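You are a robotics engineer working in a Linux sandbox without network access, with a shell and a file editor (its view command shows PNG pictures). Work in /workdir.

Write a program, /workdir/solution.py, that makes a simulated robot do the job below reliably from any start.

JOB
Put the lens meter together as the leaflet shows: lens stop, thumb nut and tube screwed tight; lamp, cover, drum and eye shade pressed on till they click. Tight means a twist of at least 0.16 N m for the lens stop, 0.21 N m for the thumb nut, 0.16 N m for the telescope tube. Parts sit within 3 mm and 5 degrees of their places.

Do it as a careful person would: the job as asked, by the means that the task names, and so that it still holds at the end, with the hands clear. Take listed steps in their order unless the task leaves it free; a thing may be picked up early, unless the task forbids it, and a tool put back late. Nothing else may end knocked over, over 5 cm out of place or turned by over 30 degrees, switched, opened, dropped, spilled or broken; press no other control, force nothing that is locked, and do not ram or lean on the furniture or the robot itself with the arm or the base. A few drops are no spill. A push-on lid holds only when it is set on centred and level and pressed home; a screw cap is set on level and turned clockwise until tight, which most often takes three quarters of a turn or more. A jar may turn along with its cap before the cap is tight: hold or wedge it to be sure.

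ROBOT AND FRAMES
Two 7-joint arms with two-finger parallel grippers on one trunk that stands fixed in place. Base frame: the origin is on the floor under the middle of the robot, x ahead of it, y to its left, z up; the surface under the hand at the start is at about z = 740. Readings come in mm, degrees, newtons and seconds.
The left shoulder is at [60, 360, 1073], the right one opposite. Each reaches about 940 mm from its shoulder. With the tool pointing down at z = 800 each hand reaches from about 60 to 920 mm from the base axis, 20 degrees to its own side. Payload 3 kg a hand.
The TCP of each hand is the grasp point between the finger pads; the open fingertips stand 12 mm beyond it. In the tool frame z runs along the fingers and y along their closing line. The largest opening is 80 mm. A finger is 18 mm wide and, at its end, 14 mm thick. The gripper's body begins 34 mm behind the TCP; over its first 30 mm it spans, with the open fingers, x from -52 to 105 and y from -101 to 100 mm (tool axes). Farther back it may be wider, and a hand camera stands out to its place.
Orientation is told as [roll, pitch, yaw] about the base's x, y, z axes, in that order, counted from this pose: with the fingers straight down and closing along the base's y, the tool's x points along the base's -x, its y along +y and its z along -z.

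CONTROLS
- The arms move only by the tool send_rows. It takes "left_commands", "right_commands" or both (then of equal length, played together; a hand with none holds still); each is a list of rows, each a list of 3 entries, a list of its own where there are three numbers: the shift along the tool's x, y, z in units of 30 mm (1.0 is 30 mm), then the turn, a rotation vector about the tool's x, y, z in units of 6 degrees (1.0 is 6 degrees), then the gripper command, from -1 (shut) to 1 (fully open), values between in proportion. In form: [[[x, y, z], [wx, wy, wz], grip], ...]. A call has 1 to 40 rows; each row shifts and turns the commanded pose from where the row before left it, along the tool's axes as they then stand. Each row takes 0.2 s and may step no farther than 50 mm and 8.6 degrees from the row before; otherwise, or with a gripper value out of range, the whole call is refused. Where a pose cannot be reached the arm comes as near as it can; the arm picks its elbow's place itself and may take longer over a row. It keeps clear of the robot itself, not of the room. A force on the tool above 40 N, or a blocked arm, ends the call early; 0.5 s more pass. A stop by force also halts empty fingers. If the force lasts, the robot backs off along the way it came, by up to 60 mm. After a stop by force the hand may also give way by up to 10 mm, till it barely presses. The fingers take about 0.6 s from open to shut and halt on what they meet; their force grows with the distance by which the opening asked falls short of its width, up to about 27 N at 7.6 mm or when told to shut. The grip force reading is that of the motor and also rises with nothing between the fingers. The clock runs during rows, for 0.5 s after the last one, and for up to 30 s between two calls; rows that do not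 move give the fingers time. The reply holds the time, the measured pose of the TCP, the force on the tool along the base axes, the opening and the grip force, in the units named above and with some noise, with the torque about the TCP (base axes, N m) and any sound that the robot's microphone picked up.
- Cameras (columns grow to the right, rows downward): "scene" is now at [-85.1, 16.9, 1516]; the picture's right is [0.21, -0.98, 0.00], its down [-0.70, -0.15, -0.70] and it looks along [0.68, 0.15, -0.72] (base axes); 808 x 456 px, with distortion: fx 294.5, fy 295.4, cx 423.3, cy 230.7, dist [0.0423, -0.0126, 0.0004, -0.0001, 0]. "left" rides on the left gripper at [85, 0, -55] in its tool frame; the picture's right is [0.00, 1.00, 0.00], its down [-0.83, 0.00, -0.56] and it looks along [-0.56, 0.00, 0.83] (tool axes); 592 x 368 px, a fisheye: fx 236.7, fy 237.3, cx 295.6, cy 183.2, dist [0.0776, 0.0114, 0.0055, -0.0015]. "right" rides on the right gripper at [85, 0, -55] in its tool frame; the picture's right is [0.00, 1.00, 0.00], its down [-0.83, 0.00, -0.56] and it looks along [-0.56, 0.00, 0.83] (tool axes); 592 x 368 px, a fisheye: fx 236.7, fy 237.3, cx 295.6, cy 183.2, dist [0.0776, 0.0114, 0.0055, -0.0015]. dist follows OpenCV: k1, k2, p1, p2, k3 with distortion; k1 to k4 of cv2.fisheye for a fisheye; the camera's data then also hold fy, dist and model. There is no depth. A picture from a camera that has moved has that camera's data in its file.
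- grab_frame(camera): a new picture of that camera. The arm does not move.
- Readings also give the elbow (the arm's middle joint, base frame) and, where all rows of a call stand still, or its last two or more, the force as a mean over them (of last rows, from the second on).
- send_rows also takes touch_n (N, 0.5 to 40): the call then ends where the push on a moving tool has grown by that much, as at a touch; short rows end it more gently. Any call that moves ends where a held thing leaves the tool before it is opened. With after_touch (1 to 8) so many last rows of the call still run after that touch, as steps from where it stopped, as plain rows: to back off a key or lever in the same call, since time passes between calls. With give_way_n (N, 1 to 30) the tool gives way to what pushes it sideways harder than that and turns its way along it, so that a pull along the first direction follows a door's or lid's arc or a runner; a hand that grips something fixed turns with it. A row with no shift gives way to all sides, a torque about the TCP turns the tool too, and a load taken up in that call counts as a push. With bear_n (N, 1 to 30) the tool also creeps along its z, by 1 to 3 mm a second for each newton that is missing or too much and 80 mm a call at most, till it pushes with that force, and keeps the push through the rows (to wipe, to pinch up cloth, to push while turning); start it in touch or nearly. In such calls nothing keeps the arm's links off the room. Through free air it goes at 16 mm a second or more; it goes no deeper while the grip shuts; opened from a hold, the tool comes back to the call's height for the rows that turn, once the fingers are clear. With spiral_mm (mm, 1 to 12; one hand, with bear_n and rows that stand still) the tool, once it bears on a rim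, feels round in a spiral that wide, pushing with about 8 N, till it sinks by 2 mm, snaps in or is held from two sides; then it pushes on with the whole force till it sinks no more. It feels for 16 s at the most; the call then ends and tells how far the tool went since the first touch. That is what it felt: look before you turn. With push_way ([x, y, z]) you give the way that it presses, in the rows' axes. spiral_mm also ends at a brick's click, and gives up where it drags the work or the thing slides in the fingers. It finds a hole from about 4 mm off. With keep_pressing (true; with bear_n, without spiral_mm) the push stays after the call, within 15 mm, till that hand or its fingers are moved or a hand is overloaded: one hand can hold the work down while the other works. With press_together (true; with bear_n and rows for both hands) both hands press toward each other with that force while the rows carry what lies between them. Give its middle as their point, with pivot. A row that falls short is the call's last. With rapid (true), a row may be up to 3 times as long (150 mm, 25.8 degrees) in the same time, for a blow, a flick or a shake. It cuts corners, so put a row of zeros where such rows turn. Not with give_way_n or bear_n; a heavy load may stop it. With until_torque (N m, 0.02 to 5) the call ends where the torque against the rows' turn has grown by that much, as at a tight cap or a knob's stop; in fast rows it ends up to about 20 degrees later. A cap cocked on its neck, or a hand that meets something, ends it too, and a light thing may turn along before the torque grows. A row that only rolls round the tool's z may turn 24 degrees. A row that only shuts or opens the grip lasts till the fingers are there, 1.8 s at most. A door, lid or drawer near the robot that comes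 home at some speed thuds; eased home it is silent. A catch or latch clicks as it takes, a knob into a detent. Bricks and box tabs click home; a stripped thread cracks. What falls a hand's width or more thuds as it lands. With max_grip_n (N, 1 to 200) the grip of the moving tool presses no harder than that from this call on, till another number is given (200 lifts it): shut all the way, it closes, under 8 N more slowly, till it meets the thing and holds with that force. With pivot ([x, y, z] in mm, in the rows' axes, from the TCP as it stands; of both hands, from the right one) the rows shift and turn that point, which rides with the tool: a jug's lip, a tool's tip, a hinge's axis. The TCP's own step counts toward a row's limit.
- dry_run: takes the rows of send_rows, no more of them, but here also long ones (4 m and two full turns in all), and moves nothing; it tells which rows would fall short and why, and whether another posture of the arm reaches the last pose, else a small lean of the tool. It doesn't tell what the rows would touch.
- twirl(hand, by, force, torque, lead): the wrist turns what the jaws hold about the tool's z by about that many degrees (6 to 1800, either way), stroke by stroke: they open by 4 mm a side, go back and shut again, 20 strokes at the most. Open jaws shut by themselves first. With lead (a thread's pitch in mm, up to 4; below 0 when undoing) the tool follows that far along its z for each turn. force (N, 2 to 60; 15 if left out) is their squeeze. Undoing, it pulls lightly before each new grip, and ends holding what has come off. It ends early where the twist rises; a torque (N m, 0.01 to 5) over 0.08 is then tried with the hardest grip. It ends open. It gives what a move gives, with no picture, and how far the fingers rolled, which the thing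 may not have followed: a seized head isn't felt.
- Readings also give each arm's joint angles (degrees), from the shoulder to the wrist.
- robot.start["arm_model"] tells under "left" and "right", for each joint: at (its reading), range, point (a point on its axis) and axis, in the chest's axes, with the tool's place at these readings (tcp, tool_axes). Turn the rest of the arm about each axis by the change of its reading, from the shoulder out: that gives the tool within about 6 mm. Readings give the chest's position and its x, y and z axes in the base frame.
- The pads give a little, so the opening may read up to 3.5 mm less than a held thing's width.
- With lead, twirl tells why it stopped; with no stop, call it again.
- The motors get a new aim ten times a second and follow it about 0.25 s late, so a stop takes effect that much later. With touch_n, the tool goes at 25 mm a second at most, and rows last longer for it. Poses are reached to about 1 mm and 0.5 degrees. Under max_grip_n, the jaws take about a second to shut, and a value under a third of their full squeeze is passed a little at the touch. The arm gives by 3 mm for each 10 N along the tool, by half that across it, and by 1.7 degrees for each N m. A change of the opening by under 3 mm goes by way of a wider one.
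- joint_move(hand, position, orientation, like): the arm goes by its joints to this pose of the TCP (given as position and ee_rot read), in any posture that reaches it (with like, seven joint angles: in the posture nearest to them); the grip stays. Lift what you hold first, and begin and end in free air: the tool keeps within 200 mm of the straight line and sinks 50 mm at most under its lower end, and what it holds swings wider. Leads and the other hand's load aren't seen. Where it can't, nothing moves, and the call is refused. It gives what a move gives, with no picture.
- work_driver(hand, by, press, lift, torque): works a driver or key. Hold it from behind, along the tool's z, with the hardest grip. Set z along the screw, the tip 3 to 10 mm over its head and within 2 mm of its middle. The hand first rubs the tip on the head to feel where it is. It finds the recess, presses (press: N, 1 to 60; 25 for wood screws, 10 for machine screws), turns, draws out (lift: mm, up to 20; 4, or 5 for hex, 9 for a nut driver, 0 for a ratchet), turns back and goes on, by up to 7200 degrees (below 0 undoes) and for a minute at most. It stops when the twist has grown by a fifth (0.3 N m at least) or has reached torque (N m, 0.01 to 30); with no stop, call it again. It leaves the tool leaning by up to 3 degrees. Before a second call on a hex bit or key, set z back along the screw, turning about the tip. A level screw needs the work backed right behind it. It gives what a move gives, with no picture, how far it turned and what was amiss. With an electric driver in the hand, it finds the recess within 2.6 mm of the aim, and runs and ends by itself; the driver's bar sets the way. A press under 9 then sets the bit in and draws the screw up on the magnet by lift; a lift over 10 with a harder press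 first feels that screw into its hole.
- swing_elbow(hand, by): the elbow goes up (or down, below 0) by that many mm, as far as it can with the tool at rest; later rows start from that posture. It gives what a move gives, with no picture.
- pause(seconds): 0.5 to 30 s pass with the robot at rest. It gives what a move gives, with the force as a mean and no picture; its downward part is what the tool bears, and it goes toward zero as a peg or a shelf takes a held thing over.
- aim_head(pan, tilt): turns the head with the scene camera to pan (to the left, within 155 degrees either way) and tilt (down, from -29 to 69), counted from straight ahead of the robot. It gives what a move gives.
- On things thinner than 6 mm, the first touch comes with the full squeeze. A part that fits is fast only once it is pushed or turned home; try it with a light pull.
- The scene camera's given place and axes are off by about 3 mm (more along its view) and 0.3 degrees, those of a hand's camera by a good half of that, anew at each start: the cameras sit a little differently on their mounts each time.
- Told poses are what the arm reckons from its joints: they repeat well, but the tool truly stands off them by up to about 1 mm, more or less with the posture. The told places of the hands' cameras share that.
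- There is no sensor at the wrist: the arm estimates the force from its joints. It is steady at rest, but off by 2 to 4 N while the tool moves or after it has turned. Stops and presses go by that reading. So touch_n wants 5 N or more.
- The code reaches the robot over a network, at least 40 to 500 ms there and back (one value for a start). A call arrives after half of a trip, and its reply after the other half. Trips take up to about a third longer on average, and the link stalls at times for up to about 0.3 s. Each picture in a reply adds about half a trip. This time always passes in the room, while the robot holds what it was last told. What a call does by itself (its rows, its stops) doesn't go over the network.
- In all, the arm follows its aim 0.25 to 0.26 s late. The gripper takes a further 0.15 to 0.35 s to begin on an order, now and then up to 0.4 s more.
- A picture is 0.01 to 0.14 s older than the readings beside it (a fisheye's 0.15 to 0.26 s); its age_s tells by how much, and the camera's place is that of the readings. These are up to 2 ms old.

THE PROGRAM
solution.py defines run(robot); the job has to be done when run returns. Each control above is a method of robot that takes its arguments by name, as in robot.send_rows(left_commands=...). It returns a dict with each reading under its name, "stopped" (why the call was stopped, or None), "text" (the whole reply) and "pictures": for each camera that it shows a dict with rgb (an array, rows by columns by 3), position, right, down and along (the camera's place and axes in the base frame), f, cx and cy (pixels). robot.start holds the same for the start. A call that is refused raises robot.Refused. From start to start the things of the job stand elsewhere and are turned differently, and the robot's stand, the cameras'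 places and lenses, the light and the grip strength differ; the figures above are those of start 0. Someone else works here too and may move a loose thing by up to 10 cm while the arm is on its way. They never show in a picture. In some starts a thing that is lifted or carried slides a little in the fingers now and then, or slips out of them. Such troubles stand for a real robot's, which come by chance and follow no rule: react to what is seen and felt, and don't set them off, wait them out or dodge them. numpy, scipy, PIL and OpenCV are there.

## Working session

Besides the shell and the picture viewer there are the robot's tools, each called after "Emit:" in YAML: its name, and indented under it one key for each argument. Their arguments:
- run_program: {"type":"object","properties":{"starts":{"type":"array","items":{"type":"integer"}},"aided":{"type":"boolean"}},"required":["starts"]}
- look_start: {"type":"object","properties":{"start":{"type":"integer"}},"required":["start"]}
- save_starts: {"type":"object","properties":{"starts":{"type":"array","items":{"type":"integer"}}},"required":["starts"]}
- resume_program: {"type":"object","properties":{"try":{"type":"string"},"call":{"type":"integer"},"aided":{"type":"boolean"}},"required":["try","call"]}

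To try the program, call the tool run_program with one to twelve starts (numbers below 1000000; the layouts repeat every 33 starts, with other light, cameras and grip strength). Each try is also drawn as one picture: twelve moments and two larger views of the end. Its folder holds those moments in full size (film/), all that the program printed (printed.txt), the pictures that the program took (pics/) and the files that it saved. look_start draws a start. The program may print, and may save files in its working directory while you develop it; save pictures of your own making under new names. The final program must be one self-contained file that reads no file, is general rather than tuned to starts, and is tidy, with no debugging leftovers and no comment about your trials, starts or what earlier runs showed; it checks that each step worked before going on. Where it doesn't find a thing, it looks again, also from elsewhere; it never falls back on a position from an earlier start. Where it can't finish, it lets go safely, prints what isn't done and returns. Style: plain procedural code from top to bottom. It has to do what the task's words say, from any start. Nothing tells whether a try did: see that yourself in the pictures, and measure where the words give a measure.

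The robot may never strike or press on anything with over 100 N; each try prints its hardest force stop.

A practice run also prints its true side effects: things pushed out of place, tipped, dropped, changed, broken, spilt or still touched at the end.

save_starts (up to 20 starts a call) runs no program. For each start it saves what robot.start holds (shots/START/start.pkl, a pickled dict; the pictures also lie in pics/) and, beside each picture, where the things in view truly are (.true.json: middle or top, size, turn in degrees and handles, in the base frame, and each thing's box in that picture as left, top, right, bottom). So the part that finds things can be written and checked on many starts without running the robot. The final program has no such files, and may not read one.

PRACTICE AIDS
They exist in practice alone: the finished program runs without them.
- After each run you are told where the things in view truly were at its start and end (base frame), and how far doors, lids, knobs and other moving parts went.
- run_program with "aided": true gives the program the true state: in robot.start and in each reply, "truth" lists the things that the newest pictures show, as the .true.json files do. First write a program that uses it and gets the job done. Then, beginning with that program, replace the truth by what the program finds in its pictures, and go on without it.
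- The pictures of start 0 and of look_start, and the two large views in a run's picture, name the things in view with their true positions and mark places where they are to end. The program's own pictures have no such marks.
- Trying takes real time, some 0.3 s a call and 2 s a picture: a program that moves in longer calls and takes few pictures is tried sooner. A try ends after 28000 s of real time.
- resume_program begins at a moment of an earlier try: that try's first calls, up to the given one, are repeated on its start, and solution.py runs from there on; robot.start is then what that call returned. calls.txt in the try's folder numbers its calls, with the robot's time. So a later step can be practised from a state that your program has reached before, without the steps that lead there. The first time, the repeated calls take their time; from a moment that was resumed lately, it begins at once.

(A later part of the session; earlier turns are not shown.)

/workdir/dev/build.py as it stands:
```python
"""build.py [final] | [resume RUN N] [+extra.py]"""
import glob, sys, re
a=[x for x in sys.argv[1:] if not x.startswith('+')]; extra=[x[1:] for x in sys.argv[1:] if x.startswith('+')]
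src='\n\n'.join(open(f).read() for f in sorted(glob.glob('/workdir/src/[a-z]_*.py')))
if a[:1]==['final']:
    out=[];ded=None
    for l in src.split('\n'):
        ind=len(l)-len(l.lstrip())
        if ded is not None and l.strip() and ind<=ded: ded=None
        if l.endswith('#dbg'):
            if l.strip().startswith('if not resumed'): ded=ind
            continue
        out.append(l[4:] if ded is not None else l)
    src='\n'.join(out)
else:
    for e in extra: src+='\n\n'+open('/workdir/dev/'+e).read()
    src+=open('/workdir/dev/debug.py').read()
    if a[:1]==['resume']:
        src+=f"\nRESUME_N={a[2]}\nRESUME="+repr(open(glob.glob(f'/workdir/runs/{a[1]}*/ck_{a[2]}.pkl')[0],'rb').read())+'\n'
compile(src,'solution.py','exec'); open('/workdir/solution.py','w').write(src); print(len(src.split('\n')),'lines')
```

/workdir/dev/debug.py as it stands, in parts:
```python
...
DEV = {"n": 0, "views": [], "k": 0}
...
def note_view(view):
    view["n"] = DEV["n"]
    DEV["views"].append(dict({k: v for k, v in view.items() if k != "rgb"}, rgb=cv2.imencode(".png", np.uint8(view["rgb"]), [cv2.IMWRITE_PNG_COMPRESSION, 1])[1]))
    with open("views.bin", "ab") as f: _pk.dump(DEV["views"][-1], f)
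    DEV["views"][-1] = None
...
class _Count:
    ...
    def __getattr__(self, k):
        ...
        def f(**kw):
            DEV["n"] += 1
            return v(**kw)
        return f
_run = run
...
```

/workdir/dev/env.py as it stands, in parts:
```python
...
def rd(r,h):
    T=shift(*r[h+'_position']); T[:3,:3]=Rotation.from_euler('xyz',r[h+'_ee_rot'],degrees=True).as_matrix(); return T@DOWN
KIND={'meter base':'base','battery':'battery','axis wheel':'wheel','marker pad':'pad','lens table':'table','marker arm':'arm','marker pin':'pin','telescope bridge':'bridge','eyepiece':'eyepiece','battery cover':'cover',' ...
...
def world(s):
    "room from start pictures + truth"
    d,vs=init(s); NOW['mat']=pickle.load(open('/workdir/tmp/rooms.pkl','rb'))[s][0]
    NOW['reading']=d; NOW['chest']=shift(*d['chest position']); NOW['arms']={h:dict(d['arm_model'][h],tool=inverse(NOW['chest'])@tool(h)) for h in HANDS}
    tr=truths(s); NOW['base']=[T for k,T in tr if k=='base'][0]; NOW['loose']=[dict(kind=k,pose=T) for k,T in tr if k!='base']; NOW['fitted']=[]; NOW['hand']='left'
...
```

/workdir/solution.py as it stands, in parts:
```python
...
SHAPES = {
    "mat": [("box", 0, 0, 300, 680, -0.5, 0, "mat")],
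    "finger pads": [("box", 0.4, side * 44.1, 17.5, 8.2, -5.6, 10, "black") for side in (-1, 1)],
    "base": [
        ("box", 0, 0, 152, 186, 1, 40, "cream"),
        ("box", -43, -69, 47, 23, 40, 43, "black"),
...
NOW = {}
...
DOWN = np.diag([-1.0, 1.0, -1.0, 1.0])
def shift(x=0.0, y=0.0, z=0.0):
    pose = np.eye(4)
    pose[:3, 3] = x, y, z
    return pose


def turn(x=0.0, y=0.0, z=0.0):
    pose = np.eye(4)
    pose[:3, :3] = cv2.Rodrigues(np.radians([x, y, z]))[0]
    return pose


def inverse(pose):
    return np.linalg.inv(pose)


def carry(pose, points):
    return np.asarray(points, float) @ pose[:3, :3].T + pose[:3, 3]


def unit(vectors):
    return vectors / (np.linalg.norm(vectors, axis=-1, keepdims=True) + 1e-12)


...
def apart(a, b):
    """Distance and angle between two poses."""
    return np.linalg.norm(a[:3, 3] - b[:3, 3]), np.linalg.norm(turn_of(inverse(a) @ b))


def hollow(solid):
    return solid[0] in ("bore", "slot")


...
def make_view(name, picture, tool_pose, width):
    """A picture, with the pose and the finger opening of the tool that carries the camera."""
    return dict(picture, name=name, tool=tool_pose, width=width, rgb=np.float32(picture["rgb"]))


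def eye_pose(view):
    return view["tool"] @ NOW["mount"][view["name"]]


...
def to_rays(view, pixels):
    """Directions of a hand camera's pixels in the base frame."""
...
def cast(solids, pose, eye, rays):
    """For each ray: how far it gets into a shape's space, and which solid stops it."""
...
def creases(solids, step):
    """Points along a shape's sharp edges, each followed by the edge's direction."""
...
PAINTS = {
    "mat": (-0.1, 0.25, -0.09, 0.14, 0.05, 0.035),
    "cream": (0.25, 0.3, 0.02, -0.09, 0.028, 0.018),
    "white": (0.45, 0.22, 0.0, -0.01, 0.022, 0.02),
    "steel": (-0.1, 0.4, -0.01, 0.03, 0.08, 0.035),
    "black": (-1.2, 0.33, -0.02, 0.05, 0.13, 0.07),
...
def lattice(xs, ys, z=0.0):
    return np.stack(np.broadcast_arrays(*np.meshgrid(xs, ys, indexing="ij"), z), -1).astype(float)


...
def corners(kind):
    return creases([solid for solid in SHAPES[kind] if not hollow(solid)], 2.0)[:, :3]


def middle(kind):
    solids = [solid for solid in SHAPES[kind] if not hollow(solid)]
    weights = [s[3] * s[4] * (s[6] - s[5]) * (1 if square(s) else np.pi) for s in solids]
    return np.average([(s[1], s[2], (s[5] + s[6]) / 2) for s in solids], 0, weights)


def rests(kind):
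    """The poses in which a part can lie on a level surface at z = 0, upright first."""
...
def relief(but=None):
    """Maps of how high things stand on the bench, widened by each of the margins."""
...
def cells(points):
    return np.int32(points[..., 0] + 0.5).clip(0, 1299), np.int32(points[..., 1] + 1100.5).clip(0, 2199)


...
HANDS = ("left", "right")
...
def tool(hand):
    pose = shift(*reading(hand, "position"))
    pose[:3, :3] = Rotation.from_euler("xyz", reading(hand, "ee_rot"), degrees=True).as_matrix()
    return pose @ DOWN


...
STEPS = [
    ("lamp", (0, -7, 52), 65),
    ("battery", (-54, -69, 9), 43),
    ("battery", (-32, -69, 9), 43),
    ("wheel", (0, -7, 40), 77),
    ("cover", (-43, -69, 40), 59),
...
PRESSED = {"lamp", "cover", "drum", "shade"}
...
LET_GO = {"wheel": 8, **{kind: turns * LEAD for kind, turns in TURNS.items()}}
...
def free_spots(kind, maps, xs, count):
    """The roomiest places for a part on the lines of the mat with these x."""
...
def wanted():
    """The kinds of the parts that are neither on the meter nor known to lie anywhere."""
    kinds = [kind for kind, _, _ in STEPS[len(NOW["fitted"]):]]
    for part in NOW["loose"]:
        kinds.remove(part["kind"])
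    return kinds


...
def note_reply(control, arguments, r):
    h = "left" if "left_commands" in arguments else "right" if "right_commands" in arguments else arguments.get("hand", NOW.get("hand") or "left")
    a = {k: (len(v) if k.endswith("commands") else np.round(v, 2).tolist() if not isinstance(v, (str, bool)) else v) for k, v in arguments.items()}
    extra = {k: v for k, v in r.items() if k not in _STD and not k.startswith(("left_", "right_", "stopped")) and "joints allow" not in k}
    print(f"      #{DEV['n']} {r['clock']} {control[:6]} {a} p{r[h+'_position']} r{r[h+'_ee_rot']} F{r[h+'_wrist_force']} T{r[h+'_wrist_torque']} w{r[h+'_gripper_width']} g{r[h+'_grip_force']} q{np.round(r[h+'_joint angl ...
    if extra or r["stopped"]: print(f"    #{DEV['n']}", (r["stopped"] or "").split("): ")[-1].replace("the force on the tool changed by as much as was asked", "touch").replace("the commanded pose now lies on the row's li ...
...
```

```bash
cd /workdir/dev && cat > mock.py <<'E'
"""mock.py START [slip-kinds...]: logic test of solution.py on a crude kinematic stand-in"""
from env import *
import types, runpy
s=int(sys.argv[1]); slips=list(sys.argv[2:]); rng=np.random.default_rng(s)
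world(s); d=NOW['reading']; NOW['failed']={h:[] for h in HANDS}
for k in wanted(): NOW['loose'].append(dict(kind=k,pose=shift(*free_spots(k,relief(),np.arange(-100,130,20),1)[0])))
parts=NOW['loose']; base=NOW['base']; mat=NOW['mat']
T={h:tool(h) for h in HANDS}; W={h:80. for h in HANDS}; H={h:None for h in HANDS}; S=dict(t=0.,hard=True)
Minv=np.linalg.inv(np.float32([[1/3,1,-0.5],[1/3,-1,-0.5],[1/3,0,1]]))
def col(p): l,_,r,b,_,_=PAINTS[p or 'steel']; return np.exp(np.array([l+4.85+(0.25 if p in(None,'steel') else 0),r,b])@Minv)-10
def render(h):
    pic=dict(d['pictures'][h]); v=make_view(h,pic,T[h],W[h]); px=lattice(np.arange(592),np.arange(368))[...,:2].swapaxes(0,1).reshape(-1,2)
    rays=to_rays(v,px); eye=eye_pose(v)[:3,3]; D=np.full(len(rays),np.inf); C=np.tile([150.,148,146],(len(rays),1))
    pads=[("box",0.4,sd*(W[h]/2+4.1),17.5,8.2,-5.6,10,"black") for sd in(-1,1)]
    for sol,P in [(SHAPES['mat'],mat),(SHAPES['base'],base),(pads,T[h])]+[(SHAPES[p['kind']],p['pose']) for p in parts]:
        q=carry(P,creases(sol,4.)[:,:3]); c=unit(q.mean(0)-eye); m=np.flatnonzero(rays@c>(unit(q-eye)@c).min()-0.003)
        if not len(m): continue
        dep,wh=cast(sol,P,eye,rays[m]); ok=dep<D[m]; m,dep,wh=m[ok],dep[ok],wh[ok]; D[m]=dep
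        loc=carry(inverse(P),eye+rays[m]*dep[:,None]); A=np.array([x[1:7] for x in sol],float)[wh]
        flat=np.minimum(abs(loc[:,2]-A[:,4]),abs(loc[:,2]-A[:,5]))<0.1; xs=abs(abs(loc[:,0]-A[:,0])-A[:,2]/2)<0.1
        C[m]=np.array([col(x[7]) if x[7] or not hollow(x) else col('black') for x in sol])[wh]*np.where(flat,1.08,np.where(xs,0.72,0.86))[:,None]
    pic['rgb']=np.uint8(np.clip(cv2.GaussianBlur(C.reshape(368,592,3),(0,0),0.8)+rng.normal(0,1.5,(368,592,3)),0,255)); return pic
def reply(stopped=None,**k):
    r=dict(d,stopped=stopped,clock=round(S['t'],1),**k); r.pop('arm_model')
    for h in HANDS:
        r[h+'_position']=T[h][:3,3].round(1).tolist(); r[h+'_ee_rot']=Rotation.from_matrix((T[h]@DOWN)[:3,:3]).as_euler('xyz',degrees=True).round(1).tolist(); r[h+'_gripper_width']=round(W[h],1)
        r[h+'_wrist_torque']=[0,0,0.4 if H[h] and S['hard'] else 0]
    return r
class Refused(Exception): pass
def send_rows(touch_n=None,rapid=False,max_grip_n=None,bear_n=None,spiral_mm=None,push_way=None,**k):
    (key,rows),=k.items(); h=key.split('_')[0]; assert 1<=len(rows)<=40; json.dumps(rows)
    if max_grip_n: S['hard']=max_grip_n>50
    for sh,tu,g in rows:
        if np.linalg.norm(sh)*30>50*(1+2*rapid) or np.linalg.norm(tu)*6>8.6*(1+2*rapid): print('ROW TOO LONG',sh,tu); raise Refused('row too long')
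    S['t']+=0.8
    for sh,tu,g in rows:
        S['t']+=0.2; old=T[h]; T[h]=T[h]@shift(*np.array(sh)*30)@turn(*np.array(tu)*6); w=(g+1)*40
        if H[h] and w>W[h]:
            p=H[h][0]; H[h]=None
            if p.get('seat') is not None: p['pose'][2,3]=p['seat']
        if not H[h]:
            for p in parts if w<W[h]-3 else []:
                ws=[max(W[h]/2-cast(SHAPES[p['kind']],p['pose'],carry(T[h],(x,sd*W[h]/2,z)),-sd*T[h][None,:3,1])[0][0] for x in(-8,-4,0,4,8) for z in(-6,0,6,11)) for sd in(-1,1)] if apart(p['pose'],T[h])[0]<120 else [-1,-1]
                if sum(ws)>w: W[h]=sum(ws); H[h]=(p,shift(0,(ws[0]-ws[1])/2,0)@inverse(T[h])@p['pose'],T[h][2,3])
            if not H[h]: W[h]=w
        if H[h]:
            p=H[h][0]; p['pose']=T[h]@H[h][1]
            if p['kind'] in slips and T[h][2,3]>H[h][2]+25:
                slips.remove(p['kind']); R=rests(p['kind']); H[h]=None; W[h]=0.; NOW['loose']=[q for q in parts if q is not p]; c=p['pose'][:2,3].copy()
                while 1:
                    p['pose']=shift(*c+rng.normal(0,25,2),740)@turn(z=rng.uniform(0,360))@R[rng.integers(1,len(R))]
                    if relief()[0][cells(carry(p['pose'],corners(p['kind'])))].max()<741: break
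                print('DROP',p['kind'],carry(p['pose'],middle(p['kind'])),p['pose'][2,:3]); return reply('the held thing left the tool')
            for kind,seat,e in STEPS:
                off=carry(inverse(base),p['pose'][:3,3])-seat
                if kind==p['kind'] and np.hypot(*off[:2])<2 and off[2]<LET_GO.get(kind,0)+2 and p['pose'][2,2]>0.99:
                    p['seat']=740+seat[2]; dz=LET_GO.get(kind,0)-off[2]
                    if touch_n and dz>0 and kind!='wheel':
                        T[h]=shift(z=dz)@T[h]; p['pose']=T[h]@H[h][1]; return reply("touch; row's line",**({'heard':'snap'} if kind in PRESSED else {}))
    return reply()
def joint_move(hand,position,orientation,like): T[hand]=rd({'_position':position,'_ee_rot':orientation},''); return reply()
robot=types.SimpleNamespace(start=d,Refused=Refused,send_rows=send_rows,joint_move=joint_move,dry_run=lambda **k:{},pause=lambda seconds:reply(),grab_frame=lambda camera:{'pictures':{camera:render(camera)}})
os.makedirs(f'/workdir/runs/mock{s}',exist_ok=True); os.chdir(f'/workdir/runs/mock{s}'); os.system('rm -f *')
runpy.run_path('/workdir/solution.py')['run'](robot)
E
export OMP_NUM_THREADS=1; (timeout 560 python mock.py 7 > ../tmp/m7.txt 2>&1 &  timeout 560 python mock.py 2 lamp cover > ../tmp/m2.txt 2>&1; wait); cat ../tmp/m7.txt ../tmp/m2.txt; tail -n 25 ../runs/mock7/log.txt
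```

```text
All done.
DROP lamp [633.11 339.05 750.29] [-0.  0. -1.]
Setback: the lamp slipped.
Setback: no wheel is in sight.
Setback: no wheel is in sight.
Setback: no wheel is in sight.
Setback: no wheel is in sight.
Setback: no wheel is in sight.
Setback: no wheel is in sight.
Setback: no wheel is in sight.
Stopped: the wheel could not be fitted.
Not done: the wheel is not fitted; the cover is not fitted; the drum is not fitted; the stop is not fitted; the table is not fitted; the pad is not fitted; the arm is not fitted; the pin is not fitted; the pin is not fitted; the pin is not fitted; the bridge is not fitted; the nut is not fitted; the tube is not fitted; the eyepiece is not fitted; the shade is not fitted.
  spiral [-0.03  0.01  0.14]
  strokes right 85 lean 0.0 cost 2.1
  base 0.83 [0.01 0.03 0.  ] [ 0.01  0.01 -0.09]
  tighten 0.4 [0.4] [31.9]
  seated 0.84 0.84 0.78 [0. 0. 0.]
eyepiece #484 t=715.8 right pitch 0->-0 yaw 30->39 w29.6 cost 0.0  
  above 0.79 [-0.03  0.1 ]
  near 0.78 [ 0.07  0.02 -0.01]
  width 29.5 off [ 0.02 -0.04  0.01] [ 0. -0.  0.]
  in hand 0.68 0.78 [-0.04 -0.01 -0.04] 0.0 wide 0.68 [-0.33 -0.01  0.21] 0.2 29.5
  base 0.87 [ 0.04 -0.03  0.11] [-0.01  0.01  0.  ]
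    #498 touch; row's line 
  down [-0.01  0.02  0.07]
  seated 0.81 0.81 0.92 [ 0.7  0.7 -1. ]
shade #501 t=738.0 right pitch 0->-0 yaw 10->39 w38 cost 0.2  
  above 0.84 [-0.08  0.06]
  near 0.78 [ 0.22 -0.05 -0.01]
  width 37.5 off [ 0.03 -0.02  0.01] [-0. -0.  0.]
  in hand 0.39 0.68 [ 0.   -0.01  0.01] -0.0 wide 0.39 [-0.2  -0.01  0.18] -0.2 37.5
  base 0.85 [-0.04 -0.02 -0.05] [-0.01 -0.    0.08]
    #515 touch; row's line {'heard': 'snap'}
  down [-0.03 -0.05  0.06]
  seated 0.66 0.66 0.92 [ 0.7  0.7 -1. ]
RESULT [] 0
END real 94 cpu 92 clock 776.4 calls 525 pics 102
```

```bash
cd /workdir && sed -i 's/np.tile(\[150.,148,146\]/np.tile([150.,138,116]/' dev/mock.py && python - <<'E'
f='/workdir/dev/debug.py'
s=open(f).read()
s=s.replace('''            return v(**kw)
''','''            r = v(**kw)
            if k == "grab_frame": DEV["truth"] = r.get("truth")
            return r
''').replace('''    view["n"] = DEV["n"]
''','''    view["n"] = DEV["n"]; view["truth"] = DEV.get("truth")
''')
open(f,'w').write(s)
E
python dev/build.py; cd dev; export OMP_NUM_THREADS=1; (timeout 560 python mock.py 3 tube arm > ../tmp/m7.txt 2>&1 &  timeout 560 python mock.py 2 lamp cover > ../tmp/m2.txt 2>&1; wait); cat ../tmp/m7.txt ../tmp/m2.txt | cut -c1-200; grep -v "^  [a-hj-z]\|in hand" ../runs/mock2/log.txt | sed -n 20,70p
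```

```text
1808 lines
DROP arm [ 540.16 -111.71  776.36] [-0. -1.  0.]
Setback: the arm slipped.
DROP tube [ 686.96 -279.91  755.97] [-1.  0.  0.]
Setback: the tube slipped.
All done.
DROP lamp [633.81 314.   750.29] [-0.  0. -1.]
Setback: the lamp slipped.
DROP cover [768.18 307.83 754.6 ] [-0.  1.  0.]
Setback: the cover slipped.
Setback: the cover did not go home.
All done.
lamp #19 t=25.2 left pitch 8->8 yaw -20->6 w16 cost 1.9  
    #32 the held thing left the tool 
SETBACK 32 the lamp slipped
found base 0.79 [695.  53. 771.] 
     lead lamp 0.7 [634. 314. 750.] up [-0.  0. -1.]
     lead lamp 0.44 [511.  53. 754.] 
     lead lamp 0.42 [511.  55. 754.] 
     lead lamp 0.33 [634. 307. 748.] up [-1.  0. -0.]
     lead lamp 0.32 [636. 316. 748.] up [-1. -0. -0.]
  inspect [633.65 314.01 750.29]
     maybe lamp 0.75 [634. 314. 750.] up [-0. -0. -1.]
     maybe lamp 0.33 [628. 314. 748.] up [-1.  0.  0.]
     maybe lamp 0.31 [634. 308. 748.] up [-1. -0. -0.]
     maybe lamp 0.31 [634. 321. 748.] up [-1.  0.  0.]
     maybe lamp 0.22 [632. 314. 754.] 
found lamp 0.75 [634. 314. 750.] up [-0. -0. -1.]
missing []
lamp #61 t=83.4 left pitch 0->0 yaw -20->-50 w16 cost 24.3  VIA [ 490.62 -223.88]
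lamp #75 t=108.0 left pitch -66->24 yaw 180->20 w16 cost 19.9  VIA [ 477.74 -228.57]
lamp #90 t=139.0 right pitch 24->-66 yaw -160->126 w16 cost 8.3  
    #107 touch; row's line {'heard': 'snap'}
battery #110 t=176.8 right pitch 0->-0 yaw 40->16 w14 cost 0.1  
    #124 touch; row's line 
battery #127 t=202.0 left pitch 0->-0 yaw 10->-54 w14 cost 2.3  
    #143 touch; row's line 
wheel #146 t=231.4 left pitch 16->16 yaw -50->-14 w56 cost 3.7  
cover #163 t=253.8 left pitch 0->-0 yaw -49->6 w53 cost 0.5  
    #174 the held thing left the tool 
SETBACK 174 the cover slipped
found base 0.79 [695.  52. 771.] 
     lead cover 0.85 [768. 308. 755.] up [-0.  1.  0.]
     lead cover 0.85 [768. 308. 755.] up [-0. -1.  0.]
     lead cover 0.76 [771. 308. 751.] 
     lead cover 0.72 [773. 308. 751.] up [-0.  0. -1.]
     lead cover 0.42 [767. 319. 767.] up [-1. -0.  0.]
  inspect [768.19 307.7  754.6 ]
     maybe cover 0.86 [768. 308. 755.] up [-0.  1. -0.]
     maybe cover 0.86 [768. 308. 755.] up [-0. -1. -0.]
     maybe cover 0.59 [771. 308. 751.] 
     maybe cover 0.51 [768. 320. 767.] up [-1. -0.  0.]
     maybe cover 0.51 [768. 320. 767.] up [1. 0. 0.]
found cover 0.86 [768. 308. 755.] up [-0.  1. -0.]
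missing []
cover #203 t=308.2 left pitch -0->0 yaw 8->170 w53 cost 10.8  VIA [ 501.85 -225.86]
cover #218 t=337.8 left pitch -66->24 yaw 170->6 w53 cost 7.2  
SETBACK 250 the cover did not go home
found base 0.79 [695.  52. 771.] 
     lead cover 0.87 [ 491. -224.  755.] up [-0. -1.  0.]
     lead cover 0.87 [ 491. -224.  755.] up [-0.  1.  0.]
     lead cover 0.74 [ 491. -224.  751.] 
     lead cover 0.6 [ 491. -224.  751.] up [-0. -0. -1.]
```

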